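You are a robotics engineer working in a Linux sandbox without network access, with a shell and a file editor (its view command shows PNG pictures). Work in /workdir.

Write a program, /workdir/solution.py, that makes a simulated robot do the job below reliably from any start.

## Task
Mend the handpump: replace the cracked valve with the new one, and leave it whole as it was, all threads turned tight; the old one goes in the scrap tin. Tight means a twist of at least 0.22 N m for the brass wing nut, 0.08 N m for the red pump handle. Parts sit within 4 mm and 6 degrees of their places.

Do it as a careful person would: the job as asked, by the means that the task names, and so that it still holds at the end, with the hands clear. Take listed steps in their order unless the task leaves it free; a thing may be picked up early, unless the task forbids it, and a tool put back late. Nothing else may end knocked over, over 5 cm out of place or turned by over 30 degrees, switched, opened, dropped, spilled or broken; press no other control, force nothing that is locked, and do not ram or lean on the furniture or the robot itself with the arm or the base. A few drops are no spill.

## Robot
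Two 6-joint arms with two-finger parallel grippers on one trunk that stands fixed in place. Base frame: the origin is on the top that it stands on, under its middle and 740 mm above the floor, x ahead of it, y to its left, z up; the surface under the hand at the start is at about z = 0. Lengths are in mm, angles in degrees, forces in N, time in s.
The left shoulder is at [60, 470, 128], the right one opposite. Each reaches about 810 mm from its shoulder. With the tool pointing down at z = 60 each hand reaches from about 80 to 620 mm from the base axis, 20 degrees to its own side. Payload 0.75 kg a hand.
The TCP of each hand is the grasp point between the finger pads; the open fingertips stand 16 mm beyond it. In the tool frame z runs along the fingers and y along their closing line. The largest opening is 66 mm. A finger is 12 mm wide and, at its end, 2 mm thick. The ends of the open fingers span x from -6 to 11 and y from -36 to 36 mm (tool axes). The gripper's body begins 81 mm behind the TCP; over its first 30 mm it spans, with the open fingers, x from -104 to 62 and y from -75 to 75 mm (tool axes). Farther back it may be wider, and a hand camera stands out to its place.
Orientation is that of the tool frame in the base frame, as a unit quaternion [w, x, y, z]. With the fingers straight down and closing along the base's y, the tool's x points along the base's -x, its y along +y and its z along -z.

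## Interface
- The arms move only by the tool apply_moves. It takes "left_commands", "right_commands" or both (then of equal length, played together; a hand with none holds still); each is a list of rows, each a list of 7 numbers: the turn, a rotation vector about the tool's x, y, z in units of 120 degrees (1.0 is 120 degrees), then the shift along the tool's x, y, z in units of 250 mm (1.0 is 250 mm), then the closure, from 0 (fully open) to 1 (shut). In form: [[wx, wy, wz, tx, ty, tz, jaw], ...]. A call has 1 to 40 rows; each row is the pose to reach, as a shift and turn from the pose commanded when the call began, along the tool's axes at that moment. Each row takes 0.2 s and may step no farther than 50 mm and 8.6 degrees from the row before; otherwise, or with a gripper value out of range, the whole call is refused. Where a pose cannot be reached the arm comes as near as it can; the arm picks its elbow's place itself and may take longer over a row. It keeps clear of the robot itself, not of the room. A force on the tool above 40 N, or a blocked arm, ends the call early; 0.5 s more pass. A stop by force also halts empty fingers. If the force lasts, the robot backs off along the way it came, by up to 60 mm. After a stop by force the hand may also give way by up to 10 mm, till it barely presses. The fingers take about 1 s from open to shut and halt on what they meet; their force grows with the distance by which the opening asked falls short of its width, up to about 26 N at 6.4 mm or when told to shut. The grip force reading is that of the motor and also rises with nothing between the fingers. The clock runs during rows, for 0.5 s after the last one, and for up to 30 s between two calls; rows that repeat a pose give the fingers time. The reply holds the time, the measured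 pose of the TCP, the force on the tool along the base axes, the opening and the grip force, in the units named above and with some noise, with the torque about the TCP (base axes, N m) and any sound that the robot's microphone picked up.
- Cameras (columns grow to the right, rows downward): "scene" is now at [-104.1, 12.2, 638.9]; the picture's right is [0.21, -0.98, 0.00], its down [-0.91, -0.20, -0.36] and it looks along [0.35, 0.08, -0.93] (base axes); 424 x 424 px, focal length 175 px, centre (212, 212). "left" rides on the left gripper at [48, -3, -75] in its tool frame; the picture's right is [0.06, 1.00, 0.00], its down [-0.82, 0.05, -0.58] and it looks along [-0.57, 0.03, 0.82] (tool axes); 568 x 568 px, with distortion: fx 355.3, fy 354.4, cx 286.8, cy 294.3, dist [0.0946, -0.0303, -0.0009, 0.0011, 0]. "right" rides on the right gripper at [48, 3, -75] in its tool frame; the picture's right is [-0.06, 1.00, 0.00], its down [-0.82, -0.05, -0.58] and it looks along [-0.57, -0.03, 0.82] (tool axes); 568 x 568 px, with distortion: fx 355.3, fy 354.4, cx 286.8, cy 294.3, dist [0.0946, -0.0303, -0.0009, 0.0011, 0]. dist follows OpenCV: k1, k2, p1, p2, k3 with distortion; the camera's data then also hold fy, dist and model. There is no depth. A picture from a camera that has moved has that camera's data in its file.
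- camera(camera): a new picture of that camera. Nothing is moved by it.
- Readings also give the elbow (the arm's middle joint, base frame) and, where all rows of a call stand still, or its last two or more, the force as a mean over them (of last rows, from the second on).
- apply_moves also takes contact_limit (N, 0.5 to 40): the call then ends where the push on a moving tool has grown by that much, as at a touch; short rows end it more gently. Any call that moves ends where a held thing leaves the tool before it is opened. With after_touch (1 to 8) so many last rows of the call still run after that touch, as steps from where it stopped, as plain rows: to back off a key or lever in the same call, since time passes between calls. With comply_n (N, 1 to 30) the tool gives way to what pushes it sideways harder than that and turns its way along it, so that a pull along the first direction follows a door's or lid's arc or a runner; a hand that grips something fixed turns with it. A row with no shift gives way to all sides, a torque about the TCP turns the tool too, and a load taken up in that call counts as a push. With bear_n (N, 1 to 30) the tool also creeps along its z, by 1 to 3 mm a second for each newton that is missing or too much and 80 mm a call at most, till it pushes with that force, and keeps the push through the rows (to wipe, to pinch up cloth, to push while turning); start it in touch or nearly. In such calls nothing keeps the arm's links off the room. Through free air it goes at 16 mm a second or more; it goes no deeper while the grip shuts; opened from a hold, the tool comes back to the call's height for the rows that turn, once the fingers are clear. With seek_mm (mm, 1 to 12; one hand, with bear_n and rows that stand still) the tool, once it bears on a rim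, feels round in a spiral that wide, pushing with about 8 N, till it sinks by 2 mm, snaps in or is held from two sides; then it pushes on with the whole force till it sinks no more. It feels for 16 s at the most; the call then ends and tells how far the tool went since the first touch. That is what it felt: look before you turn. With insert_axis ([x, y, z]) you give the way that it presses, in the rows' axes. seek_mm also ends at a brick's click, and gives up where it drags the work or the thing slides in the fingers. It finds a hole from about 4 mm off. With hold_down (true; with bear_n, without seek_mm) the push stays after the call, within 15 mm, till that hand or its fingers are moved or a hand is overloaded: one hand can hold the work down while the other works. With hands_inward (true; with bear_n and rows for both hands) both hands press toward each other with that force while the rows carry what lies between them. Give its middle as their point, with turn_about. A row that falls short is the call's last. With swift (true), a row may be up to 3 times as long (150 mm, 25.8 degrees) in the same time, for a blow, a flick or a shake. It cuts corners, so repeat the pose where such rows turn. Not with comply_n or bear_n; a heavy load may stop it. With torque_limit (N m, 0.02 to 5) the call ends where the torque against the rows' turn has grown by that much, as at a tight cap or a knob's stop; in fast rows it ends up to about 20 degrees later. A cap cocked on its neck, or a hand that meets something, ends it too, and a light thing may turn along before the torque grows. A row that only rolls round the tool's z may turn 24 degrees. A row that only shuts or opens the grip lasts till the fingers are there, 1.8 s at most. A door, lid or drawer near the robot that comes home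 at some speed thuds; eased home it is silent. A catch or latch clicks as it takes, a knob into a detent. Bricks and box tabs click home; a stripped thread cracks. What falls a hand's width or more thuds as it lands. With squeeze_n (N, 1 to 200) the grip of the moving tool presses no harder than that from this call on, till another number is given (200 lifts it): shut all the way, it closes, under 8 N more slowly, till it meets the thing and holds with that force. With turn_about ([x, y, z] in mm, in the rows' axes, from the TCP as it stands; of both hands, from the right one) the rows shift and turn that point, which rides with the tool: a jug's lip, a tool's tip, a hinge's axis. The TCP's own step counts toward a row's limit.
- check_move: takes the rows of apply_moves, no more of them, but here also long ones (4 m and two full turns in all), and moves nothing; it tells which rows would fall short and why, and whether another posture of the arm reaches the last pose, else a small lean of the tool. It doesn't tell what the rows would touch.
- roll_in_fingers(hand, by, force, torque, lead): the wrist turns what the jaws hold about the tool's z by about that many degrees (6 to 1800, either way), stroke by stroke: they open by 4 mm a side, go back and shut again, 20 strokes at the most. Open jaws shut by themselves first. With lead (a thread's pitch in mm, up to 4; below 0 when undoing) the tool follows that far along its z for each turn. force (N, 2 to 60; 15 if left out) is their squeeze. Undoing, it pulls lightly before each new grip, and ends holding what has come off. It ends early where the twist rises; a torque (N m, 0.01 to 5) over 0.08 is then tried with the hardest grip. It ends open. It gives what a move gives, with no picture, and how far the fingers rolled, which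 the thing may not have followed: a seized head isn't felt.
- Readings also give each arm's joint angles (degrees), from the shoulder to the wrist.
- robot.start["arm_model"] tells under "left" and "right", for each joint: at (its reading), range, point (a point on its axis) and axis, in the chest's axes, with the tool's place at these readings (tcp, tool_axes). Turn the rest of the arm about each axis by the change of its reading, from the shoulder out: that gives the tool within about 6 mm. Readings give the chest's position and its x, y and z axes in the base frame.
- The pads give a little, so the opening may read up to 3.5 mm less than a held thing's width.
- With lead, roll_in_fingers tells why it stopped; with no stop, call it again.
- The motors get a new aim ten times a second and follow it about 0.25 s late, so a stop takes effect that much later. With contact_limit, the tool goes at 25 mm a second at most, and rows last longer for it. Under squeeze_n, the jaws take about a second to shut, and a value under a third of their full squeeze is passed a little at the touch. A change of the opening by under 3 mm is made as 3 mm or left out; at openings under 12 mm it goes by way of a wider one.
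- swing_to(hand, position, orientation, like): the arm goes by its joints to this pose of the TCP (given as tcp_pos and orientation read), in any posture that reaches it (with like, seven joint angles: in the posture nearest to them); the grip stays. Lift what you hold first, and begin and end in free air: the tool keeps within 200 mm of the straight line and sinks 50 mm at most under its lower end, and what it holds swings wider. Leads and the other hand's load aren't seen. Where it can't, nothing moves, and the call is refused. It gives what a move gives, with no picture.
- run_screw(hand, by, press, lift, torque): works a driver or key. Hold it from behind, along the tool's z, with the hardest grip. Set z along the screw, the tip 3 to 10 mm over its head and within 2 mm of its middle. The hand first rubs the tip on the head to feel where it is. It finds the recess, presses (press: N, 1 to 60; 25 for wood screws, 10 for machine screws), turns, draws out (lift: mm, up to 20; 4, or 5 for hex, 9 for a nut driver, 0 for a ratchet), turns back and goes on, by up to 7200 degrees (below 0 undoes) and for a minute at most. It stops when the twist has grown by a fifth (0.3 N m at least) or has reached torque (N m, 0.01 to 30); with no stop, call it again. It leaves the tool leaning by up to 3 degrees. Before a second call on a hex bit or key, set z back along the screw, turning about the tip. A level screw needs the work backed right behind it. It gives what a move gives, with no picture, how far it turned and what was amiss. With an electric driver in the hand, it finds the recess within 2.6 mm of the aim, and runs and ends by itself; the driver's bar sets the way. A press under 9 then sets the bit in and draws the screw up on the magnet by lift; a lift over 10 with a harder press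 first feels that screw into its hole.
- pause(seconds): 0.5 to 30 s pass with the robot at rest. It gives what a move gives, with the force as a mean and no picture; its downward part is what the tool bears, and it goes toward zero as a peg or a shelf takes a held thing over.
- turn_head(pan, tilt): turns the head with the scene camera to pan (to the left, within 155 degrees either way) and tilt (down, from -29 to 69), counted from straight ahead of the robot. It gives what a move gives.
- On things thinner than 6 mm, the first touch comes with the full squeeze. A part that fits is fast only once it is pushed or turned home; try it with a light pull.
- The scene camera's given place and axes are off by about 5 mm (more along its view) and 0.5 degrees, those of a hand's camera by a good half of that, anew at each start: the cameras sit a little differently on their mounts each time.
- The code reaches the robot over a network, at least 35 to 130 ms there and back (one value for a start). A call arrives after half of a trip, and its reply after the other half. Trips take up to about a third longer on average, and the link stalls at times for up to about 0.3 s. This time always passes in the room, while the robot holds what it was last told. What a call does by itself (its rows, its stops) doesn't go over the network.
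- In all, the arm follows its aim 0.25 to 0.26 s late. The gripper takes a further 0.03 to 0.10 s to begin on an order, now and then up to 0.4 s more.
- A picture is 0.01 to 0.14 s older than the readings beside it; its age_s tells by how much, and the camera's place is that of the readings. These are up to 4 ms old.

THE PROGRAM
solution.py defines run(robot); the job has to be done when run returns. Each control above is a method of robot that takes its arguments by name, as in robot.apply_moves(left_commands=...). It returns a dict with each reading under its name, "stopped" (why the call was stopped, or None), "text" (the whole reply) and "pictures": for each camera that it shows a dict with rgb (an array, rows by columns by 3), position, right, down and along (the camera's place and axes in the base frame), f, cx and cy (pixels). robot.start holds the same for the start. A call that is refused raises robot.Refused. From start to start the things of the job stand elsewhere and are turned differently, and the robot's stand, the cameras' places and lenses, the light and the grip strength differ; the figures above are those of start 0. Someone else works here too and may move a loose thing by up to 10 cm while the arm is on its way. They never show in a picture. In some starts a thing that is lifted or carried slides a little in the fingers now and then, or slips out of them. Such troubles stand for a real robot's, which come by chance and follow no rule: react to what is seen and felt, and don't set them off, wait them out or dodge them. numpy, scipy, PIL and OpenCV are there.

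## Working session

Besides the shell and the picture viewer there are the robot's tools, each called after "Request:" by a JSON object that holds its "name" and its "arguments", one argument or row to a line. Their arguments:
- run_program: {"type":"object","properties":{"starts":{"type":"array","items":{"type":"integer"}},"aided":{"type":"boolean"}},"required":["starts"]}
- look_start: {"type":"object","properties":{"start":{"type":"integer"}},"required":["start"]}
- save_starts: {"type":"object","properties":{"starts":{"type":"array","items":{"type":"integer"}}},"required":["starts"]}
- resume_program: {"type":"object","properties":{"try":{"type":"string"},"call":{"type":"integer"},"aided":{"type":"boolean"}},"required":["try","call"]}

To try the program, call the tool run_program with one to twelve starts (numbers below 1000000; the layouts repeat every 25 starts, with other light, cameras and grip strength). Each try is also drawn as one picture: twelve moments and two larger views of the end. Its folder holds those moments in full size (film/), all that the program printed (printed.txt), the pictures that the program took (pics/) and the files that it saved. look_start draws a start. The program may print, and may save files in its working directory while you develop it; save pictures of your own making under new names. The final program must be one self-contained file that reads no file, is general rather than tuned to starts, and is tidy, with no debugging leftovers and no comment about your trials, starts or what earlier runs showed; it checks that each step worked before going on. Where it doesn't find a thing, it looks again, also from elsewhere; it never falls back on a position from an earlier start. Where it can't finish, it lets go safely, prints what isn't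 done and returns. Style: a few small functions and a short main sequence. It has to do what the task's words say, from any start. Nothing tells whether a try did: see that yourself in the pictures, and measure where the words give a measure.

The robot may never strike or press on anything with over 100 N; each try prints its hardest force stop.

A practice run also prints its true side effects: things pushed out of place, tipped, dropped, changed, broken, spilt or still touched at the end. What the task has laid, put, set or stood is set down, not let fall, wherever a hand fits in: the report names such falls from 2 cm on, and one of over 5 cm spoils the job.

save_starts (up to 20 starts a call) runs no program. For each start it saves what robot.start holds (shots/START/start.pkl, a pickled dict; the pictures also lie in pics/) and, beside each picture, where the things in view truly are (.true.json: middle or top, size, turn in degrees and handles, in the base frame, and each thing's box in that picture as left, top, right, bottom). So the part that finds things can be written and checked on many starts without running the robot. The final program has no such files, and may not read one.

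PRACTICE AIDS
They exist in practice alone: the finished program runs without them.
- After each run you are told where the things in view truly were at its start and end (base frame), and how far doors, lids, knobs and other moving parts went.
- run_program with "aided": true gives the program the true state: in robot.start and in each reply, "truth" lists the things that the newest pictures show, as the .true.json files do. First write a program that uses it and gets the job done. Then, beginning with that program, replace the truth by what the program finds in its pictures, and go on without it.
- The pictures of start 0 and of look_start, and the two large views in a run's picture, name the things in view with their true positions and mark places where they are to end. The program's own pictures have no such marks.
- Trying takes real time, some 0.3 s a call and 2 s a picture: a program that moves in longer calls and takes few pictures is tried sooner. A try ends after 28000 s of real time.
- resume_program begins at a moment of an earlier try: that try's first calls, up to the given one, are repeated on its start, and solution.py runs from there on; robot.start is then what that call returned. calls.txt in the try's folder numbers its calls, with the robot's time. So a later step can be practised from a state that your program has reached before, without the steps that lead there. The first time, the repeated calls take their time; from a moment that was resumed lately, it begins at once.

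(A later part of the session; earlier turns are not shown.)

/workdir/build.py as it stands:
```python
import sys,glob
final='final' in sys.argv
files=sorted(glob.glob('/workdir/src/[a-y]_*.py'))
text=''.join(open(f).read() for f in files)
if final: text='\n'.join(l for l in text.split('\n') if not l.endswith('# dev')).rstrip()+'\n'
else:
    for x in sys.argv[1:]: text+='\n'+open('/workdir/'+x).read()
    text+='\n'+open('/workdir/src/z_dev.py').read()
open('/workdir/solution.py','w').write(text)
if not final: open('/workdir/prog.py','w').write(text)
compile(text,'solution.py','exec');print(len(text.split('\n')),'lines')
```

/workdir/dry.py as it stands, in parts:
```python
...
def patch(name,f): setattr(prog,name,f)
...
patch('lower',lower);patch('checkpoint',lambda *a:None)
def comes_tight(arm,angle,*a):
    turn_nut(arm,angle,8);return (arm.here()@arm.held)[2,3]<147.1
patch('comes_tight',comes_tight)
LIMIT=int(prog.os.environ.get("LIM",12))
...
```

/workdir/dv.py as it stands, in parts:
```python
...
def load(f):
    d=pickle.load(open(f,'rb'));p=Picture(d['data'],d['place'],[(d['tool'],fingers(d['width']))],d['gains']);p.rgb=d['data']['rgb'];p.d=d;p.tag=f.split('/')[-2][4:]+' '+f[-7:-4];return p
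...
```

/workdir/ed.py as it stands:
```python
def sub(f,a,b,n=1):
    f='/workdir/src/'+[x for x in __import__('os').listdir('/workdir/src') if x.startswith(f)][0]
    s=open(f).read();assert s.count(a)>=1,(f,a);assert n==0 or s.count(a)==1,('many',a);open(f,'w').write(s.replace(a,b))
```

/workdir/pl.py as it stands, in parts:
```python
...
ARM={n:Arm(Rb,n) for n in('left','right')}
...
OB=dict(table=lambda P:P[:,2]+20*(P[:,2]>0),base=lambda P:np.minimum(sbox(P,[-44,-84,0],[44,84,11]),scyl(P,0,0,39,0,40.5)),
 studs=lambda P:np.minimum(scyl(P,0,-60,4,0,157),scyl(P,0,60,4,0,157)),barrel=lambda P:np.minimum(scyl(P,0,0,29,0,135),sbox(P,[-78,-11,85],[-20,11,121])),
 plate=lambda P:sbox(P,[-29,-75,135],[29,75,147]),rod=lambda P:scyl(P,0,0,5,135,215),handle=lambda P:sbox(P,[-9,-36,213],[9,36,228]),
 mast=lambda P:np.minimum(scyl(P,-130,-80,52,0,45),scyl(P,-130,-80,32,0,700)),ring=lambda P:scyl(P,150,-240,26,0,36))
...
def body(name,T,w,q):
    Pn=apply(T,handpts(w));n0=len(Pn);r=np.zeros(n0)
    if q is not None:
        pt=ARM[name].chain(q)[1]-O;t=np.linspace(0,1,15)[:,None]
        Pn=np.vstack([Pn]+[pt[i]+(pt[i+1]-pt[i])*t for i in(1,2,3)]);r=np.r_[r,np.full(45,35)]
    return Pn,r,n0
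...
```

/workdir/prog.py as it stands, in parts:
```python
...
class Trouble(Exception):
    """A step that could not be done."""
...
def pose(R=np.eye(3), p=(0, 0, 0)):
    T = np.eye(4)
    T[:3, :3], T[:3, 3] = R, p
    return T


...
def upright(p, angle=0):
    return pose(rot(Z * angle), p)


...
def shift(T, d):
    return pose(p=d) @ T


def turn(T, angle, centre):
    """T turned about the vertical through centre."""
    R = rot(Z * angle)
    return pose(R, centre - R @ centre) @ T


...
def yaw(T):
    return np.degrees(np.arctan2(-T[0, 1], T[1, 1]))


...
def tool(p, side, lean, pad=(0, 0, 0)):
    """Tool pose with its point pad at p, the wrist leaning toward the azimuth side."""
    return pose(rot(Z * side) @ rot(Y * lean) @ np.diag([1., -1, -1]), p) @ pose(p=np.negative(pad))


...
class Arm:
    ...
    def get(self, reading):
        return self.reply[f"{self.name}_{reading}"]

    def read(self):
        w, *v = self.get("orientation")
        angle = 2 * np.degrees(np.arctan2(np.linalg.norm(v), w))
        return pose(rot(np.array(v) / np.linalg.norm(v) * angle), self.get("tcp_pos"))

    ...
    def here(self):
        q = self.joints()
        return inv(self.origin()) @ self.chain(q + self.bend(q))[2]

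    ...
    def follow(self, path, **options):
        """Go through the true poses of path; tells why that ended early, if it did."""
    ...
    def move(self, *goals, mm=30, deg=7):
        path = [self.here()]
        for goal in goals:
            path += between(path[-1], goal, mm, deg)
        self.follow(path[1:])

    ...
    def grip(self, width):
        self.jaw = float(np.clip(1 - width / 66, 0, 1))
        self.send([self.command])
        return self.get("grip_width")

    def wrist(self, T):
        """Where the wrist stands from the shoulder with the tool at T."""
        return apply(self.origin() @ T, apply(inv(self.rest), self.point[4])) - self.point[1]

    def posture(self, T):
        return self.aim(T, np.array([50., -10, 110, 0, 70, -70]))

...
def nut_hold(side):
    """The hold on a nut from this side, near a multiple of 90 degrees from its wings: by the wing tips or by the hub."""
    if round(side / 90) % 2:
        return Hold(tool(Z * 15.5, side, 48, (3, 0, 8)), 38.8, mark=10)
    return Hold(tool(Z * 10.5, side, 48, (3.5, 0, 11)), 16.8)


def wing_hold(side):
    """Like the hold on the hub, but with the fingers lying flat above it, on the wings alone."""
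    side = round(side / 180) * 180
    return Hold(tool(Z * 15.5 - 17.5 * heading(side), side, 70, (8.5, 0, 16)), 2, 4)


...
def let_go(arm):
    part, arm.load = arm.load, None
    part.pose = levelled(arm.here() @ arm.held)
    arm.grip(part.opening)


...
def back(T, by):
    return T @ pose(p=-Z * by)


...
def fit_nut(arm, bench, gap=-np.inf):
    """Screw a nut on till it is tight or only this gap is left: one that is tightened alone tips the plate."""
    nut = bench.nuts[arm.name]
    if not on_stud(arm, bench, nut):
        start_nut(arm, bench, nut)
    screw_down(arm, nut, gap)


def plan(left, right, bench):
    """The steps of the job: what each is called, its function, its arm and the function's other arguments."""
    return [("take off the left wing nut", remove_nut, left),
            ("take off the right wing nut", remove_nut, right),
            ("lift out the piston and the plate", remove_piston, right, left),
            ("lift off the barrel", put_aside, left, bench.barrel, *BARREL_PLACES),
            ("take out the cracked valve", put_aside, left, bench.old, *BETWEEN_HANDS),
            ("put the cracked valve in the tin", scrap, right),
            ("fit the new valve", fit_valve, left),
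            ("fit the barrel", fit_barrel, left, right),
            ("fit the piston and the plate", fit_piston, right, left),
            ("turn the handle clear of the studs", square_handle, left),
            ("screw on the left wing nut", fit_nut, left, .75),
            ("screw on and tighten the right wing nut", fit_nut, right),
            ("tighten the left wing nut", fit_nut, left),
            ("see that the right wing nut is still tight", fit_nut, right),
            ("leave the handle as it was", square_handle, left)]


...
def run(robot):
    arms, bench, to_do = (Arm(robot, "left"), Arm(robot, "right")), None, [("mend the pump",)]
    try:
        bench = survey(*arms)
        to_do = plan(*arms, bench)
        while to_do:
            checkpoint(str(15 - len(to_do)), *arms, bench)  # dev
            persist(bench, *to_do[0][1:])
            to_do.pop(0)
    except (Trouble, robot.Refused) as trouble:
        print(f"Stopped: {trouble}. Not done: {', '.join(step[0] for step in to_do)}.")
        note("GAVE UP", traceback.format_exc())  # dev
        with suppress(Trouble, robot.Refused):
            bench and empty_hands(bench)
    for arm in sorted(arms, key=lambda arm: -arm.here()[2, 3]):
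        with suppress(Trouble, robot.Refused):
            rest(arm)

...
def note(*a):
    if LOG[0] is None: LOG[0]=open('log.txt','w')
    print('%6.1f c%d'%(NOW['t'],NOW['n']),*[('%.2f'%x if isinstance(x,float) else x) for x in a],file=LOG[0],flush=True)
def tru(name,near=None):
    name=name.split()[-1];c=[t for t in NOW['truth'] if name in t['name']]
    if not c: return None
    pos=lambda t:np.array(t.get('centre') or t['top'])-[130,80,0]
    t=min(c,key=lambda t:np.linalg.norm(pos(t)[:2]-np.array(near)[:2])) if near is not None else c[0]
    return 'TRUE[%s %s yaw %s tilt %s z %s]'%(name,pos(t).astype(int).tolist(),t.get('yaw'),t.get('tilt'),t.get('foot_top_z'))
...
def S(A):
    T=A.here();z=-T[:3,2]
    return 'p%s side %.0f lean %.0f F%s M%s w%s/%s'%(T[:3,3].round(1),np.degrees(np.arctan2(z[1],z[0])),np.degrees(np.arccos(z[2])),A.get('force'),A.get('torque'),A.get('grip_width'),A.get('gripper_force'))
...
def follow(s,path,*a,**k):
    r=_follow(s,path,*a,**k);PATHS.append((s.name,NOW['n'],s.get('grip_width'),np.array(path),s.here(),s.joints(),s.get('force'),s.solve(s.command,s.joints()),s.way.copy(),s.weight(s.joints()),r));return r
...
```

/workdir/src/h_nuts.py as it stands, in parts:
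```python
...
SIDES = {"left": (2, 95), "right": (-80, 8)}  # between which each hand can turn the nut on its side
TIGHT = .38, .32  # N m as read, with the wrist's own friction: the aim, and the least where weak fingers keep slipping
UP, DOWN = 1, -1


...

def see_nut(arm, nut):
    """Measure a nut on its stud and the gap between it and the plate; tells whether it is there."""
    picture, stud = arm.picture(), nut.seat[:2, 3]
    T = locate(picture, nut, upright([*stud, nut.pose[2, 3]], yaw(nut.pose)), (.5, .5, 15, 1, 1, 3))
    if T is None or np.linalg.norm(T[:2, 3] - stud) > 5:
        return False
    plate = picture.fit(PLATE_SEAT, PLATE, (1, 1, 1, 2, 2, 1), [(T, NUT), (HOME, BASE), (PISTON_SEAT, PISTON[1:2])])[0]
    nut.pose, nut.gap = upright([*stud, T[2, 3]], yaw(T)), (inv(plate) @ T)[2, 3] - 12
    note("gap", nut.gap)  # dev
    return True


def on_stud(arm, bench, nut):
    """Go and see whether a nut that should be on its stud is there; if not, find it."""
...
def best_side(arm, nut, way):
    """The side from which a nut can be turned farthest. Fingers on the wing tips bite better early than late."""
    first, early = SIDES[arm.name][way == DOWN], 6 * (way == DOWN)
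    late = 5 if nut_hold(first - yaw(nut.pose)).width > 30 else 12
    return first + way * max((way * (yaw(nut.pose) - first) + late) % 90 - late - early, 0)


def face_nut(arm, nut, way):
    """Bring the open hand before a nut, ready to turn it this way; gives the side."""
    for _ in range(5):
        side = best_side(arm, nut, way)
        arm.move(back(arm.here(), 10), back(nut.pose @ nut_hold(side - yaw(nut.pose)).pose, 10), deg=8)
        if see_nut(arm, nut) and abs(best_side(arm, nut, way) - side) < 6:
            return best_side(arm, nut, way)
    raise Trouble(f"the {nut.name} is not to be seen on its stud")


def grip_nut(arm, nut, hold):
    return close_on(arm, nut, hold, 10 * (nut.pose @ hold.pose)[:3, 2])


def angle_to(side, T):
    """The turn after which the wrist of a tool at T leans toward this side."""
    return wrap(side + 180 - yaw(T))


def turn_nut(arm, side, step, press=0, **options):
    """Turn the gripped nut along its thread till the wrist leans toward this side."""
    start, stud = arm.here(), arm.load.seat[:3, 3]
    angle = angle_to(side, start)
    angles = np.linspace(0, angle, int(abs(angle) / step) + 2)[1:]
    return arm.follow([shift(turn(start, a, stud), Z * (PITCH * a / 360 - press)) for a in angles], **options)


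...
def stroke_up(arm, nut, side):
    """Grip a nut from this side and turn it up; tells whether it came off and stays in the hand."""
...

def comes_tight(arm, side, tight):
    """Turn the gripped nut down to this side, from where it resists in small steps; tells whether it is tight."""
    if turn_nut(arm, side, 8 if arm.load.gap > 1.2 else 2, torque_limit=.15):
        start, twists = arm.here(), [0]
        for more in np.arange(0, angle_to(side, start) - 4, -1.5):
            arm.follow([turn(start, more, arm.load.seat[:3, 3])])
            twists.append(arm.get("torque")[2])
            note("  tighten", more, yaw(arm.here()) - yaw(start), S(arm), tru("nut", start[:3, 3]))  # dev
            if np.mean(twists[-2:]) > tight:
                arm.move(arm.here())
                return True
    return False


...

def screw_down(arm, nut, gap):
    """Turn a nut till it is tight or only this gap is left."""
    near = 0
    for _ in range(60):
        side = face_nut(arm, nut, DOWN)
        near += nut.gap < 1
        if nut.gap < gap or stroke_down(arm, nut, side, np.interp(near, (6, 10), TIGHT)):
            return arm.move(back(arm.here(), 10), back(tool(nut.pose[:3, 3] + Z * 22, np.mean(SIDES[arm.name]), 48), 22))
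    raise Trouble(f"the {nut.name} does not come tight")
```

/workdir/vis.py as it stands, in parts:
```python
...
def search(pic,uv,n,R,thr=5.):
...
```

```bash
cd /workdir; python3 st.py 32 0 t0 t3 2>&1 | cut -c1-260 | head -60
```

```text
79.8 c64 CHECKPOINT t0
91 l gap1.1 seen89 T-90/147 side2 w38.8  ->s95 M-0.09 w38.8
115 r gap-0.0 seen91 T-90/147 side7 w38.8 STOP(tq s6 M-0.33 T-89/147) 8,28,29,29,33,35,38,37,29,26,-8,7,15,12,14,6,6,5,4,0,1,-9,-7, ->s-30 M-0.11 w33.6
146 r gap1.0 seen91 T-90/147 side7 w38.5 STOP(tq s6 M-0.29 T-90/147) 25,27,32,26,34,35,36,41, ->s-5 M0.38 w38.8
158.9 c135 CHECKPOINT t1
176 l gap1.2 seen-178 T2/147 side2 w16.8  ->s95 M-0.01 w16.8
204 r gap0.1 seen89 T-90/147 side5 w38.8 STOP( (right hand): the for s-54 M-0.24 T-85/147)  ->s-54 M-0.24 w5.9
226 r gap0.4 seen111 T-70/147 side-69 w3.1 STOP(tq s-75 M0.05 T-72/147) 13,19,19,21,24,25,27,26,28, ->s-87 M0.28 w3.5
247 r gap0.8 seen103 T-72/147 side8 w38.8 STOP(tq s6 M-0.25 T-74/147) -12,20,22,24,26,15,15,9,8,9,-6,-10,-17, ->s-14 M0.09 w27.3
271 r gap0.4 seen139 T-40/147 side-34 w16.8  ->s-80 M0.15 w16.8
290 r gap0.3 seen100 T-73/147 side8 w38.5 STOP(tq s4 M-0.27 T-77/147) -11,26,22,21,-19,2,3,-1,1,-7,-10,-10,-12,-18, ->s-17 M0.03 w19.2
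313 r gap0.4 seen143 T-37/147 side-31 w16.8  ->s-80 M0.02 w16.8
332 r gap0.3 seen107 T-71/147 side-73 w2.8  ->s-84 M0.26 w3.1
348 r gap0.4 seen109 T-70/147 side-71 w2.8 STOP(tq s-79 M0.07 T-74/147) 22,24,22,25,26,27,28, ->s-88 M0.28 w3.1
375 r gap0.1 seen136 T-43/147 side-44 w2.8 STOP(tq s-81 M0.09 T-76/147) 10,23,27,31,26, ->s-86 M0.26 w3.1
395 r gap1.5 seen95 T-81/147 side8 w38.8 STOP(tq s7 M-0.35 T-84/147) -5,29,34,34, ->s2 M0.25 w38.8
404.0 c317 CHECKPOINT t2
421 l gap1.7 seen-87 T94/148 side2 w38.8  ->s95 M0.01 w38.8
445 r gap1.2 seen93 T-86/147 side8 w38.8 STOP(tq s4 M-0.32 T-86/147) 27,37,33,27,36,35,3,12,17,18,17,18,14,14,13,10,21,14,9,6, ->s-27 M0.06 w33.6
474 r gap1.3 seen88 T-90/147 side4 w38.8 STOP(tq s-1 M-0.27 T-90/147) -18,42,44, ->s-4 M0.23 w38.8
```

```bash
cd /workdir; for s in 0 3 13 17; do python3 st.py 32 $s t0 zz 2>&1 | grep -E "w1[5-8]\.[0-9] STOP" | cut -c1-200 | sed "s/^/s$s /"; done | head -30; for s in 0 2 3 5 9 10 13 21; do [ -d runs/031_start$s ] && python3 st.py 31 $s 10 zz 2>&1 | grep -E "w1[5-8]\.[0-9] STOP" | cut -c1-200 | sed "s/^/31 s$s /"; done | head -20
```

```text
s0 983 l gap0.3 seen97 T-84/147 side95 w16.8 STOP(tq s73 M-0.18 T-84/147) 23,14,40,41, ->s68 M0.21 w16.1
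s13 113 l gap0.2 seen91 T-90/147 side95 w16.7 STOP(tq s64 M-0.03 T-90/147) 21,31,72, ->s62 M0.41 w16.1
s13 176 l gap0.3 seen89 T-90/147 side95 w16.7 STOP(tq s67 M-0.12 T-90/147) 12,24,45,68, ->s62 M0.69 w16.5
s13 228 l gap0.1 seen91 T-90/147 side95 w16.7 STOP(tq s66 M-0.1 T-90/147) 15,45,56, ->s63 M0.44 w16.1
s13 297 l gap0.2 seen90 T-90/147 side95 w16.7 STOP(tq s65 M0.13 T-90/147) 29,43,59, ->s62 M0.5 w16.3
s13 347 l gap0.1 seen91 T-90/147 side95 w16.7 STOP(tq s64 M0.06 T-90/147) 42,64, ->s62 M0.52 w16.1
s13 403 l gap0.1 seen91 T-90/147 side95 w16.7 STOP(tq s67 M-0.06 T-90/147) 15,22,45,63, ->s62 M0.41 w16.5
s13 456 l gap0.1 seen90 T-90/147 side95 w16.7 STOP(tq s64 M-0.06 T-90/147) 27,56, ->s63 M0.4 w16.0
s13 515 l gap0.1 seen91 T-90/147 side95 w16.7 STOP(tq s65 M-0.12 T-90/147) 31,43,83, ->s62 M0.77 w16.1
s13 567 l gap0.1 seen91 T-90/147 side95 w16.7 STOP(tq s63 M0.03 T-90/147) 38,60, ->s62 M0.57 w16.3
s13 626 l gap0.2 seen91 T-90/147 side95 w16.7 STOP(tq s67 M-0.17 T-90/147) 4,34,41,67, ->s62 M0.65 w16.3
s13 676 l gap0.1 seen91 T-90/147 side96 w16.7 STOP(tq s66 M-0.14 T-90/147) 13,32,47, ->s64 M0.25 w16.0
s13 727 l gap0.1 seen91 T-90/147 side95 w16.7 STOP(tq s64 M-0.05 T-90/147) 38,66, ->s62 M0.7 w16.3
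s13 1054 l gap0.2 seen90 T-90/147 side95 w16.7 STOP(tq s65 M-0.05 T-90/147) 34,60, ->s63 M0.61 w16.1
s17 112 l gap0.3 seen91 T-90/147 side95 w16.8 STOP(tq s64 M0.01 T-90/147) 24,41,68, ->s62 M0.41 w16.1
s17 169 l gap0.2 seen91 T-90/147 side95 w16.8 STOP(tq s65 M-0.08 T-90/147) 17,42,68, ->s62 M0.57 w16.3
s17 220 l gap0.4 seen91 T-90/147 side95 w16.8 STOP(tq s66 M-0.08 T-90/147) 15,22,46,64, ->s62 M0.55 w16.1
s17 284 l gap0.3 seen91 T-90/147 side95 w16.8 STOP(tq s68 M-0.18 T-90/147) 23,27,39,68, ->s63 M0.47 w16.1
s17 336 l gap0.3 seen91 T-90/147 side95 w16.8 STOP(tq s67 M-0.14 T-90/147) 1,31,49, ->s64 M0.43 w15.9
s17 393 l gap0.4 seen91 T-90/147 side95 w16.8 STOP(tq s66 M-0.17 T-90/147) 23,34,64, ->s63 M0.53 w16.1
s17 443 l gap0.3 seen91 T-90/147 side95 w16.8 STOP(tq s65 M-0.02 T-90/147) 38,42, ->s63 M0.57 w16.1
s17 501 l gap0.3 seen91 T-90/147 side95 w16.8 STOP(tq s65 M0.0 T-90/147) 31,38,65, ->s62 M0.6 w16.3
s17 551 l gap0.4 seen91 T-90/147 side95 w16.8 STOP(tq s64 M0.12 T-90/147) 43,73, ->s62 M0.74 w16.3
s17 609 l gap0.3 seen91 T-90/147 side95 w16.8 STOP(tq s65 M-0.06 T-90/147) 26,48,71, ->s62 M0.67 w16.3
s17 657 l gap0.4 seen91 T-90/147 side95 w16.8 STOP(tq s65 M-0.05 T-90/147) 19,52,77, ->s62 M0.61 w16.3
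s17 716 l gap0.3 seen91 T-90/147 side95 w16.8 STOP(tq s66 M-0.07 T-90/147) 26,28,55, ->s63 M0.54 w16.1
s17 1199 l gap0.3 seen91 T-90/147 side95 w16.8 STOP(tq s64 M0.02 T-90/147) 19,63, ->s63 M0.53 w16.1
31 s2 1952 r gap0.2 seen14 T-167/147 side9 w16.8 STOP(tq s-66 M-0.02 T136/147) 4,23,24,26,25,29,24,29,33,34,30,38,36,34, ->s-84 M0.34 w16.0
31 s2 1986 r gap-0.1 seen-58 T121/147 side-58 w16.8 STOP(tq s-60 M-0.22 T122/147) 3,21,15,18,15,14,14,12,8,4,-4,7,8,12,9,22,22,20, ->s-85 M0.2 w15.6
31 s2 2026 r gap-0.4 seen-61 T120/147 side-61 w16.8 STOP(tq s-63 M-0.23 T121/147) 12,20,17,11,13,11,14,9,6,-1,11,13,12,22,21,37, ->s-86 M0.37 w15.8
31 s2 2050 r gap0.2 seen-60 T119/147 side-60 w16.8 STOP(tq s-62 M-0.25 T119/147) -14,20,22,13,17,10,12,12,5,7,3,0,9,9,17,21,28, ->s-85 M0.28 w15.8
31 s2 2124 r gap0.1 seen-16 T164/147 side-16 w16.8 STOP(tq s-40 M-0.15 T163/147) 19,22,24,21,19,27,25,28,30,27,32,37,32,37,33,44,46,40,46,54, ->s-70 M0.38 w16.0
31 s2 2164 l gap0.3 seen90 T-89/147 side90 w16.8 STOP(tq s68 M-0.24 T-89/147) 1,17,23,27,34,33,39,39,28,38,34,39,44,45,40,43,47,48,50, ->s41 M0.25 w16.0
31 s10 2505 l gap0.3 seen92 T-89/147 side92 w16.8 STOP(tq s68 M-0.11 T-89/147) 16,21,27,32,29,32,33,31,27,36,36,36,38,43,43,44,42,44,40,44,52, ->s37 M0.35 w16.0
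31 s21 1989 r gap0.5 seen12 T-167/147 side8 w16.8 STOP(tq s-9 M-0.16 T-167/147) -14,13,26,30,34,22,28,38,42,46,44,47,47,54, ->s-27 M0.08 w16.1
31 s21 2024 l gap0.1 seen-83 T96/148 side95 w16.8 STOP(tq s40 M-0.03 T63/147) 19,22,20,21,18,20,24,19,22,22,22,26,20,25,19,22,20,26,23,27,25,23,23,28,18,27,25,30,25,25, ->s-4 M0.25 w15.7
31 s21 2153 r gap0.7 seen-1 T-179/147 side-0 w16.8 STOP(tq s-23 M-0.07 T-180/147) 12,25,36,39,49, ->s-28 M0.22 w16.1
31 s21 2209 l gap0.4 seen-155 T26/147 side25 w16.8 STOP(tq s4 M-0.04 T25/147) 11,14,19,16,21,22, ->s-4 M0.22 w15.7
31 s21 2298 r gap0.6 seen-1 T179/147 side-1 w16.8 STOP(tq s-26 M-0.1 T178/147) 28,33,48,44,52, ->s-35 M0.57 w16.4
31 s21 2430 r gap0.2 seen-6 T174/147 side-7 w16.8 STOP(tq s-30 M-0.17 T174/147) 22,40,44,55, ->s-36 M0.41 w16.1
31 s21 2456 l gap0.3 seen-109 T71/147 side71 w16.8 STOP(tq s46 M-0.06 T68/147) 13,19,13,20,20,18,22,18,17,20,18,15,17,20,25,22,23,22,18,25,22,23,23,20,21,22,24,20,24,24,24,27,22,21, ->s-3 M0.21 w15.7
31 s21 2584 r gap0.3 seen-9 T172/147 side-8 w16.8 STOP(tq s-32 M-0.08 T172/147) -1,40,44,51, ->s-34 M0.15 w16.1
31 s21 2611 l gap0.3 seen-108 T71/147 side72 w16.8 STOP(tq s25 M-0.15 T49/147) 7,25,27,25,24,26,24,28,29,26,31,32,28,32,30,32,33,32,32,28, ->s-3 M0.28 w15.7
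31 s21 2734 r gap0.2 seen-10 T171/147 side-10 w16.8 STOP(tq s-31 M-0.09 T171/147) 10,28,30,47,51, ->s-37 M0.13 w16.1
31 s21 2760 l gap0.3 seen-110 T71/147 side70 w16.8 STOP(tq s42 M-0.23 T65/147) 13,21,15,16,22,26,24,20,19,18,21,18,26,23,21,27,23,26,26,28,24,24,23,25,29,25,28,29,32,32,27, ->s-4 M0.27 w15.7
31 s21 2884 r gap0.2 seen-11 T170/147 side-11 w16.8 STOP(tq s-33 M-0.21 T170/147) 11,29,25,38,61, ->s-39 M0.42 w16.1
```

```bash
cd /workdir; sed -n 1,60p pl.py; cat dr; cat x5.py; cat ev.py
```

```text
# offline planner on the new code, pump frame
from prog import *
import prog,pickle
prog.LOG[0]=open('/dev/null','w')
LAY={k:v for k,v in pickle.load(open('/workdir/v/layouts.pkl','rb')).items() if k<25}
O=np.array([130,80,0.])
class Rb: start=pickle.load(open('/workdir/shots/0/start.pkl','rb'))
ARM={n:Arm(Rb,n) for n in('left','right')}
for a in ARM.values(): a.pump=pose(p=O)
LIM=np.array([[-66,76],[-104,70],[2,178],[-175,175],[-105,126],[-175,175.]])
def boxpts(lo,hi,st=7):
    g=np.stack(np.meshgrid(*[np.linspace(a,b,max(2,int((b-a)/st)+2)) for a,b in zip(lo,hi)]),-1).reshape(-1,3)
    return g[((g==lo)|(g==hi)).any(1)]
_H={}
def handpts(w):
    w=round(w)
    if w not in _H:
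        F=[]
        for z in np.arange(16,-75,-3.):
            hx=np.interp(z,[-75,-50,-6,16],[30,30,13,5]);cx=np.interp(z,[-50,16],[0,3.5]);inner=w/2+(16-z)*.04;outer=w/2+np.interp(z,[-75,-52,16],[29,29,2])
            F+=[[cx+a*hx,s*y,z] for a in(-1,-.5,0,.5,1) for s in(-1,1) for y in(inner,outer)]
        _H[w]=np.vstack([F,boxpts([-22,-75,-105],[22,75,-74]),boxpts([35,-20,-100],[62,20,-73]),boxpts([-104,-35,-150],[-40,35,-93],12),boxpts([-40,-35,-240],[40,35,-105],12)])
    return _H[w]
def sbox(P,lo,hi):
    d=np.maximum(np.array(lo)-P,P-hi);return np.linalg.norm(np.maximum(d,0),axis=1)+np.minimum(d.max(1),0)
def scyl(P,x,y,r,z0,z1):
    d=np.c_[np.hypot(P[:,0]-x,P[:,1]-y)-r,np.maximum(z0-P[:,2],P[:,2]-z1)];return np.linalg.norm(np.maximum(d,0),axis=1)+np.minimum(d.max(1),0)
LEAF={s:inv(pose(rot(Z*(L['leaf'][1]+90)),[*L['leaf'][0],0]-O)@pose(rot(Y*29),[-96.5,0,0])) for s,L in LAY.items()}
TIN={s:inv(upright([*L['tin'][0],0]-O,L['tin'][1])) for s,L in LAY.items() if L['tin']}
OB=dict(table=lambda P:P[:,2]+20*(P[:,2]>0),base=lambda P:np.minimum(sbox(P,[-44,-84,0],[44,84,11]),scyl(P,0,0,39,0,40.5)),
 studs=lambda P:np.minimum(scyl(P,0,-60,4,0,157),scyl(P,0,60,4,0,157)),barrel=lambda P:np.minimum(scyl(P,0,0,29,0,135),sbox(P,[-78,-11,85],[-20,11,121])),
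 plate=lambda P:sbox(P,[-29,-75,135],[29,75,147]),rod=lambda P:scyl(P,0,0,5,135,215),handle=lambda P:sbox(P,[-9,-36,213],[9,36,228]),
 mast=lambda P:np.minimum(scyl(P,-130,-80,52,0,45),scyl(P,-130,-80,32,0,700)),ring=lambda P:scyl(P,150,-240,26,0,36))
TOP=('handle','rod','plate');BARE=TOP+('barrel',)
def ik(name,T,q0=None):
    A=ARM[name];G=A.origin()@T;w=G[:3,3]-200*G[:3,2];best=None
    q1=np.degrees(np.arctan2(A.point[0][1]-w[1],w[0]-60))
    for q4,q5 in ((0,90),(50,50),(-50,50)) if q0 is None else [(0,0)]:
        q=A.solve(G,np.array([q1,0,100,q4,q5,0.]) if q0 is None else q0)
        if q0 is None: q[3:]=(q[3:]+180)%360-180
        e=np.abs(gap(G,A.chain(q)[2])).max();m=np.minimum(q-LIM[:,0],LIM[:,1]-q).min()
        if e<.5 and (best is None or (m>0)+(q[4]>0)*.5>best[0]): best=((m>0)+(q[4]>0)*.5,q,m)
        if best and best[0]==1.5: break
    return best[1:] if best else (None,-99)
def body(name,T,w,q):
    Pn=apply(T,handpts(w));n0=len(Pn);r=np.zeros(n0)
    if q is not None:
        pt=ARM[name].chain(q)[1]-O;t=np.linspace(0,1,15)[:,None]
        Pn=np.vstack([Pn]+[pt[i]+(pt[i+1]-pt[i])*t for i in(1,2,3)]);r=np.r_[r,np.full(45,35)]
    return Pn,r,n0
def check(name,T,w,skip=(),starts=range(25),q0=None,extra={}):
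    q,m=ik(name,T,q0);Pn,r,n0=body(name,T,w,q)
    d={k:(f(Pn)-r).min() for k,f in {**OB,**extra}.items() if k not in skip}
    d['bases']=min(scyl(Pn[:n0],-70,y,100,0,90).min() for y in(390,-550))
    lf=[(sbox(apply(LEAF[s],Pn),[0,-210,0],[40,210,303])-r).min() for s in starts];d['leaf%d'%list(starts)[np.argmin(lf)]]=min(lf)
    low=Pn[:n0][Pn[:n0,2]<70]
    if len(low) and 'tin' not in skip: d['tin']=min([sbox(apply(TIN[s],low),[-60,-60,0],[60,60,30]).min() for s in starts if s in TIN] or [99])
    return q,m,d
def show(tag,name,T,w,n=3,**k):
    q,m,d=check(name,T,w,**k)
#!/bin/bash
# dr "starts A" "starts B"
(timeout 560 python3 dry.py $1 > v/tp1.txt 2>&1 & timeout 560 python3 dry.py $2 > v/tp2.txt 2>&1 ; wait; cat v/tp1.txt v/tp2.txt | grep -v "take.*nut\|take barrel\|take cracked valve left\|nut | piston\|scrap tin -\?0 \|valve | base -3" | sed -E 's/ yaw [-0-9.]+ tilt [0-9.]+//; s/p\[[^]]*\]//; s/ +/ /g; s/ wing//' | cut -c1-110| awk '{ if ($1==p && $1+0==$1) printf "; %s", $0; else printf "\n%s", $0; p=$1}' | sed -E 's/; [0-9]+ /; /g; s/place //g; s/ [04]\.\]\)//g; s/side //g; s/lean //g; s/\(\[ ?/@/g; s/cracked valve/old/g; s/new valve/new/g; s/\. /,/g' | cut -c1-330)
import os
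START=int(os.getcwd().split('start')[1].split('_')[0]) if 'start' in os.getcwd() else 0
# events of a run: failed sightings, troubles, sounds
import sys,re,glob
for f in sorted(glob.glob('/workdir/runs/%03d_start*/log.txt'%int(sys.argv[1])),key=lambda f:int(re.search(r'start(\d+)',f)[1])):
    if sys.argv[2:] and re.search(r'start(\d+)',f)[1] not in sys.argv[2:]: continue
    print('==',f.split('/')[-2]);ck=None;last=None;n=0
    for l in open(f):
        if 'CHECKPOINT' in l: ck=l.split()[-1]
        m=re.search(r' see (.*?) ([\d.]+) \[',l)
        if (m and float(m[2])<=.5) or re.search('TROUBLE|SOUND|Error|relay|found',l):
            l=re.sub(r' +',' ',l).replace('TRUE[','T[').replace(' wing nut',' nut').strip()
            if m: l=re.sub(r'\[[^]]*\] ','',l,count=1)
            l=re.sub(r' M\[.*?\]','',l)
            key=re.sub(r'[-\d. ]+','',l)
            if key!=last and n<14: print(' ck',ck,l[:150]);n+=1
            last=key
```

```bash
cd /workdir; cat > t_gap.py <<'E'
import re,glob,numpy as np
for f in sorted(glob.glob('runs/031_start*/log.txt'))+sorted(glob.glob('runs/032_start*/log.txt')):
    ck=None;D={}
    for l in open(f):
        if 'CHECKPOINT' in l: ck=l.split()[-1]
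        if ' see ' in l and 'wing nut' in l:
            m=re.search(r'see (\w+) wing nut.*?\(\[(.*?)\] yaw (\S+)',l);t=re.search(r'TRUE.*yaw (\S+) tilt (\S+) z \[(\S+),',l);last=(m[1],float(m[2].split()[2]),float(m[3]),t and float(t[3]))
        if ' gap ' in l and l.split()[2]=='gap': D.setdefault((ck,last[0]),[]).append((float(l.split()[-1]),*last[1:]))
    for (ck,side),v in D.items():
        if ck in('0','1'):
            v=np.array([x[:3] for x in v]);a=np.r_[0,np.cumsum((np.diff(v[:,2])+20)%180-20)]*1.25/360
            print(f[5:17],side[0],'gap-true',(v[:8,0]-a[:8]).round(1),'| z',(v[:8,1]-147-a[:8]).round(1))
E
python3 t_gap.py | sed 's/  */ /g'
```

```text
031_start1/l l gap-true [0.3 1. 0.8 1. 0.7 0.8 0.7 0.8] | z [-0.1 0.3 -0. -0.1 -0. -0.2 -0.3 -0.5]
031_start1/l r gap-true [-0.3 0.2 1.5 -0.8 -0.1 0. 1.4 -0.2] | z [-0.8 0.1 0.6 -0.7 -0.1 -0.2 0.4 -0.1]
031_start10/ l gap-true [0.4 1.3 1.2 1.2 1. 1.2 1.1 1.2] | z [0. 0.5 0.2 0.1 0.4 0.6 0.2 0.1]
031_start10/ r gap-true [ 0.3 0.2 1.1 -0.1 0.1 0.4 1.2 0. ] | z [0. 0.5 0.1 0.1 0.4 0.1 0.8 0.1]
031_start2/l l gap-true [0.6 1.2 1.2 1.3 1. 1.5 1.2 1.2] | z [0.5 0.3 0.7 0.6 0.4 0.6 0.5 0.5]
031_start2/l r gap-true [ 0.3 0.1 0.3 0.3 0.1 0.2 -0.1 0.3] | z [-0.4 -0.5 -0.8 -0.5 -0.4 -0.7 -0.6 -1. ]
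031_start21/ l gap-true [0.6 0.9 0.9 0.9 0.7 0.9 0.8 0.9] | z [0.2 0.3 0.2 0.2 0.1 0.1 0.2 0.1]
031_start21/ r gap-true [0. 0.2 0.2 0.2 0.3 0.3 0. 0.2] | z [-0.2 -0.1 0. -0.2 -0.1 0. 0. -0.4]
031_start23/ l gap-true [0.6 1.3 1.2 1.3 0.9 0.5 1.2 1.3] | z [ 0.5 0.4 0.6 0.4 0. -0.5 0.3 0.3]
031_start23/ r gap-true [ 0.4 0.1 0.1 0.1 0. -0. -0. 0. ] | z [ 0.1 -0.4 -0.3 -0.3 -0.4 -0.4 -0.2 -0.6]
031_start4/l l gap-true [0.4 1. 1. 1.1 0.8 0.8 0.7 0.9] | z [-0.3 -0.2 -0.1 -0.1 0. -0.3 -0.3 -0.2]
031_start4/l r gap-true [ 0.9 0.3 1.1 0.3 0. 0.3 -0. -0.1] | z [ 0. 0.2 -0.7 -0.7 -0. -0.1 -0.2 -1.1]
031_start5/l l gap-true [0.3 1.1 1.1 1. 1. 1.1 0.9 0.9] | z [ 0. 0. 0.1 0. -0.1 -0.1 -0.5 -0.5]
031_start5/l r gap-true [ 0.6 0.3 -0.1 -0.1 -0. 0.1 1.3 0.2] | z [-0.4 0.1 -0.1 0.1 0.2 0. 0.5 0.1]
032_start5/l l gap-true [0.1 1. 1. 1.2 1. 1. 0.8 1. ] | z [-0.2 0. -0. -0.1 -0.1 -0.3 -0.3 -0.2]
032_start5/l r gap-true [ 0.6 -0.4 -0.3 -0.4 -0.2 0.3 -0.4 0. ] | z [-0.4 -1. -0.3 -0.9 -0. 0.1 -0.6 0.3]
```

```bash
cd /workdir; cat > t_b.py <<'E'
from pl import *
for name,sides in(('right',(12,8,-40,-80)),('left',(99,95,45,2))):
  A=ARM[name];y=60 if name=='left' else -60
  for b,u in((0,0),(10,0),(10,10),(5,15),(0,18)):
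    out=[]
    for side in sides:
      for ny in (side-90,):
        T=shift(back(upright([0,y,147+7],ny)@nut_hold(side-ny).pose,b),Z*u);q=A.posture(T)
        Pn,r,n0=body(name,T,52,None)
        out.append('s%d r%.0f q1 %.0f q3 %.0f q5 %.0f hdl %.0f'%(side,np.linalg.norm(A.wrist(T)),q[0],q[2],q[4],OB['handle'](Pn).min()))
    print(name,b,u,' | '.join(out))
E
python3 t_b.py
```

```text
right 0 0 s12 r594 q1 67 q3 34 q5 120 hdl -5 | s8 r586 q1 67 q3 41 q5 115 hdl -2 | s-40 r471 q1 65 q3 89 q5 68 hdl 19 | s-80 r398 q1 74 q3 109 q5 29 hdl 34
right 10 0 s12 r600 q1 67 q3 26 q5 123 hdl -1 | s8 r592 q1 66 q3 36 q5 118 hdl 1 | s-40 r472 q1 64 q3 89 q5 70 hdl 23 | s-80 r395 q1 74 q3 110 q5 30 hdl 38
right 10 10 s12 r604 q1 67 q3 21 q5 126 hdl -4 | s8 r595 q1 66 q3 33 q5 119 hdl -1 | s-40 r476 q1 64 q3 88 q5 71 hdl 19 | s-80 r400 q1 74 q3 109 q5 32 hdl 34
right 5 15 s12 r602 q1 67 q3 24 q5 125 hdl -7 | s8 r594 q1 66 q3 34 q5 119 hdl -5 | s-40 r478 q1 64 q3 87 q5 71 hdl 15 | s-80 r404 q1 74 q3 108 q5 32 hdl 30
right 0 18 s12 r600 q1 67 q3 27 q5 123 hdl -7 | s8 r592 q1 67 q3 36 q5 118 hdl -7 | s-40 r478 q1 65 q3 87 q5 70 hdl 12 | s-80 r406 q1 74 q3 107 q5 32 hdl 27
left 0 0 s99 r260 q1 76 q3 140 q5 21 hdl 35 | s95 r262 q1 72 q3 140 q5 23 hdl 36 | s45 r338 q1 51 q3 123 q5 70 hdl 21 | s2 r434 q1 56 q3 100 q5 98 hdl 4
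left 10 0 s99 r260 q1 75 q3 140 q5 24 hdl 38 | s95 r261 q1 72 q3 140 q5 25 hdl 39 | s45 r341 q1 50 q3 123 q5 71 hdl 25 | s2 r440 q1 55 q3 98 q5 100 hdl 8
left 10 10 s99 r267 q1 75 q3 139 q5 26 hdl 34 | s95 r269 q1 72 q3 139 q5 28 hdl 35 | s45 r347 q1 50 q3 121 q5 73 hdl 21 | s2 r445 q1 55 q3 97 q5 101 hdl 4
left 5 15 s99 r271 q1 75 q3 138 q5 26 hdl 30 | s95 r272 q1 72 q3 138 q5 28 hdl 32 | s45 r348 q1 51 q3 121 q5 72 hdl 17 | s2 r444 q1 55 q3 97 q5 101 hdl 1
left 0 18 s99 r273 q1 76 q3 138 q5 25 hdl 28 | s95 r275 q1 72 q3 137 q5 27 hdl 29 | s45 r348 q1 51 q3 121 q5 72 hdl 14 | s2 r442 q1 56 q3 98 q5 101 hdl -2
```

```bash
cd /workdir; cp -r src bak/src_032; cat > e1.py <<'E'
from ed import sub
sub('h','''TIGHT = .38, .32  # N m as read, with the wrist's own friction: the aim, and the least where weak fingers keep slipping
UP, DOWN = 1, -1
''','''TIGHT = .39, .34  # N m as read at these two sides, where the wrist's own friction adds about .1 and .05
NEAR = 2.5  # a nut seen with a smaller gap under it may bear on the plate
UP, DOWN = 1, -1
''')
sub('h','''def see_nut(arm, nut):''','''def before(T):
    """Drawn back from a hold on a nut so far that open fingers pass over its wings."""
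    return shift(back(T, 10), Z * 10)


def see_nut(arm, nut):''')
sub('h','''    late = 5 if nut_hold(first - yaw(nut.pose)).width > 30 else 12
    return first + way * max((way * (yaw(nut.pose) - first) + late) % 90 - late - early, 0)
''','''    tips = nut_hold(first - yaw(nut.pose)).width > 30
    late, beyond = 6 if tips else 12, 4 * (tips and way == DOWN and nut.gap < NEAR)
    return first + way * max((way * (yaw(nut.pose) - first) + late) % 90 - late - early, -beyond)
''')
sub('h','''    for _ in range(5):
        side = best_side(arm, nut, way)
        arm.move(back(arm.here(), 10), back(nut.pose @ nut_hold(side - yaw(nut.pose)).pose, 10), deg=8)
        if see_nut(arm, nut) and abs(best_side(arm, nut, way) - side) < 6:
''','''    for again in range(5):
        side = np.clip(best_side(arm, nut, way), *SIDES[arm.name])
        arm.move(arm.here() if again else before(arm.here()), before(nut.pose @ nut_hold(side - yaw(nut.pose)).pose), deg=8)
        if see_nut(arm, nut) and abs(best_side(arm, nut, way) - side) < 8:
''')
src=open('src/h_nuts.py').read()
i=src.index('def comes_tight(')
src=src[:i]+'''def twist_down(arm, side):
    """Turn the gripped nut down to this side, near the plate in steps; gives the share of a tight twist that it bore."""
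    nut, twists, angle, share = arm.load, [.2], 0, 0
    with suppress(Slipped):
        if nut.gap < NEAR or turn_nut(arm, side, 8, torque_limit=.15):
            start = arm.here()
            while share < 1 and angle > angle_to(side, start) - 2:
                angle = max(angle - (1.5 if max(twists[-3:]) > .19 else 6), angle_to(side, start) - 2)
                arm.follow([turn(start, angle, nut.seat[:3, 3])])
                twists.append(arm.get("torque")[2])
                note("  tighten", angle, yaw(arm.here()) - yaw(start), S(arm), tru("nut", start[:3, 3]))  # dev
                share = max(share, np.mean(twists[-2:]) / np.interp(angle_to(0, start) + angle, SIDES[arm.name], TIGHT))
            arm.move(arm.here())
    return share


def stroke_down(arm, nut, side):
    """Grip a nut from this side and turn it down; gives the share of a tight twist that it bore.

    A hub that resists slips till the wings meet the fingers, and so stays short of where the wing tips can be gripped.
    For that last bit the left hand has room to turn on farther, and the right one to grip the wings themselves."""
    last = end = SIDES[arm.name][0]
    hold = nut_hold(side - yaw(nut.pose))
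    if side - last < 45 and hold.width < 30 and nut.gap < NEAR:
        hold, end = (hold, last - 20) if arm.name == "left" else (wing_hold(side - yaw(nut.pose)), last - 5)
    if not grip_nut(arm, nut, hold):
        return 0
    share = twist_down(arm, end)
    note("turned", share, S(arm))  # dev
    if angle_to(last, arm.here()) > 10:  # here open fingers would meet the handle
        arm.grip(24)
        arm.move(turn(arm.here(), angle_to(last, arm.here()), nut.seat[:3, 3]))
    let_go(arm)
    return share


def draw_back(arm, nut):
    arm.move(before(arm.here()), back(tool(nut.pose[:3, 3] + Z * 22, np.mean(SIDES[arm.name]), 48), 22))


def screw_down(arm, nut, gap):
    """Turn a nut till it is tight or only this gap is left; gives the strokes taken, or 0 if the fingers keep slipping."""
    hard = 0
    for strokes in range(1, 60):
        side = face_nut(arm, nut, DOWN)
        share = 1 if nut.gap < gap else stroke_down(arm, nut, side)
        hard += share > .65
        if hard > 6 or share >= 1 and nut.gap < NEAR:
            draw_back(arm, nut)
            return strokes * (share >= 1 and nut.gap < NEAR)
    raise Trouble(f"the {nut.name} does not go down")
'''
src=src.replace('np.interp(angle_to(0, start) + angle,','np.interp(angle - angle_to(0, start),')
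open('src/h_nuts.py','w').write(src)
sub('i','''    screw_down(arm, nut, gap)

''','''    return screw_down(arm, nut, gap)


def ease_nut(arm, bench):
    nut = bench.nuts[arm.name]
    if on_stud(arm, bench, nut):
        for _ in range(2):
            stroke_up(arm, nut, face_nut(arm, nut, UP))
        draw_back(arm, nut)


def tighten(arm, bench, other):
    """Tighten the nuts in turn till one is found tight already. Where the fingers keep slipping, ease the other nut."""
    other_tight = False
    for _ in range(12):
        strokes = fit_nut(arm, bench)
        note("STEP", arm.name, "strokes", strokes)  # dev
        if strokes == 1 and other_tight:
            return
        other_tight = strokes > 0
        if other_tight:
            arm, other = other, arm
        else:
            ease_nut(other, bench)
    raise Trouble("the wing nuts do not come tight")

''')
sub('i','''            ("screw on and tighten the right wing nut", fit_nut, right),
            ("tighten the left wing nut", fit_nut, left),
            ("see that the right wing nut is still tight", fit_nut, right),
''','''            ("screw on the right wing nut and tighten both", tighten, right, left),
''')
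sub('i','15 - len(to_do)','13 - len(to_do)')
E
python3 e1.py; sed -n '/^def twist_down/,$p' src/h_nuts.py | head -20; cat ed.py
```

```text
def twist_down(arm, side):
    """Turn the gripped nut down to this side, near the plate in steps; gives the share of a tight twist that it bore."""
    nut, twists, angle, share = arm.load, [.2], 0, 0
    with suppress(Slipped):
        if nut.gap < NEAR or turn_nut(arm, side, 8, torque_limit=.15):
            start = arm.here()
            while share < 1 and angle > angle_to(side, start) - 2:
                angle = max(angle - (1.5 if max(twists[-3:]) > .19 else 6), angle_to(side, start) - 2)
                arm.follow([turn(start, angle, nut.seat[:3, 3])])
                twists.append(arm.get("torque")[2])
                note("  tighten", angle, yaw(arm.here()) - yaw(start), S(arm), tru("nut", start[:3, 3]))  # dev
                share = max(share, np.mean(twists[-2:]) / np.interp(angle - angle_to(0, start), SIDES[arm.name], TIGHT))
            arm.move(arm.here())
    return share


def stroke_down(arm, nut, side):
    """Grip a nut from this side and turn it down; gives the share of a tight twist that it bore.

    A hub that resists slips till the wings meet the fingers, and so stays short of where the wing tips can be gripped.
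def sub(f,a,b,n=1):
    f='/workdir/src/'+[x for x in __import__('os').listdir('/workdir/src') if x.startswith(f)][0]
    s=open(f).read();assert s.count(a)>=1,(f,a);assert n==0 or s.count(a)==1,('many',a);open(f,'w').write(s.replace(a,b))
```

```bash
cd /workdir; python3 - <<'E'
s=open('dry.py').read()
s=s.replace('''def comes_tight(arm,angle,*a):
    turn_nut(arm,angle,8);return (arm.here()@arm.held)[2,3]<147.1
patch('comes_tight',comes_tight)''','''def twist_down(arm,side):
    if arm.load.pose[2,3]<147.1: return 1
    turn_nut(arm,side,8);return 1*((arm.here()@arm.held)[2,3]<147.1)
patch('twist_down',twist_down)''')
open('dry.py','w').write(s)
E
python3 build.py x5.py; time LIM=3 ./dr "0" "10"
```

```text
1485 lines
; rows 3569
10 rows 3565
l travel/rise/fol new | base 1 s10 [-27, 115, 34] 
real	0m42.795s
user	1m24.389s
sys	0m0.621s
```

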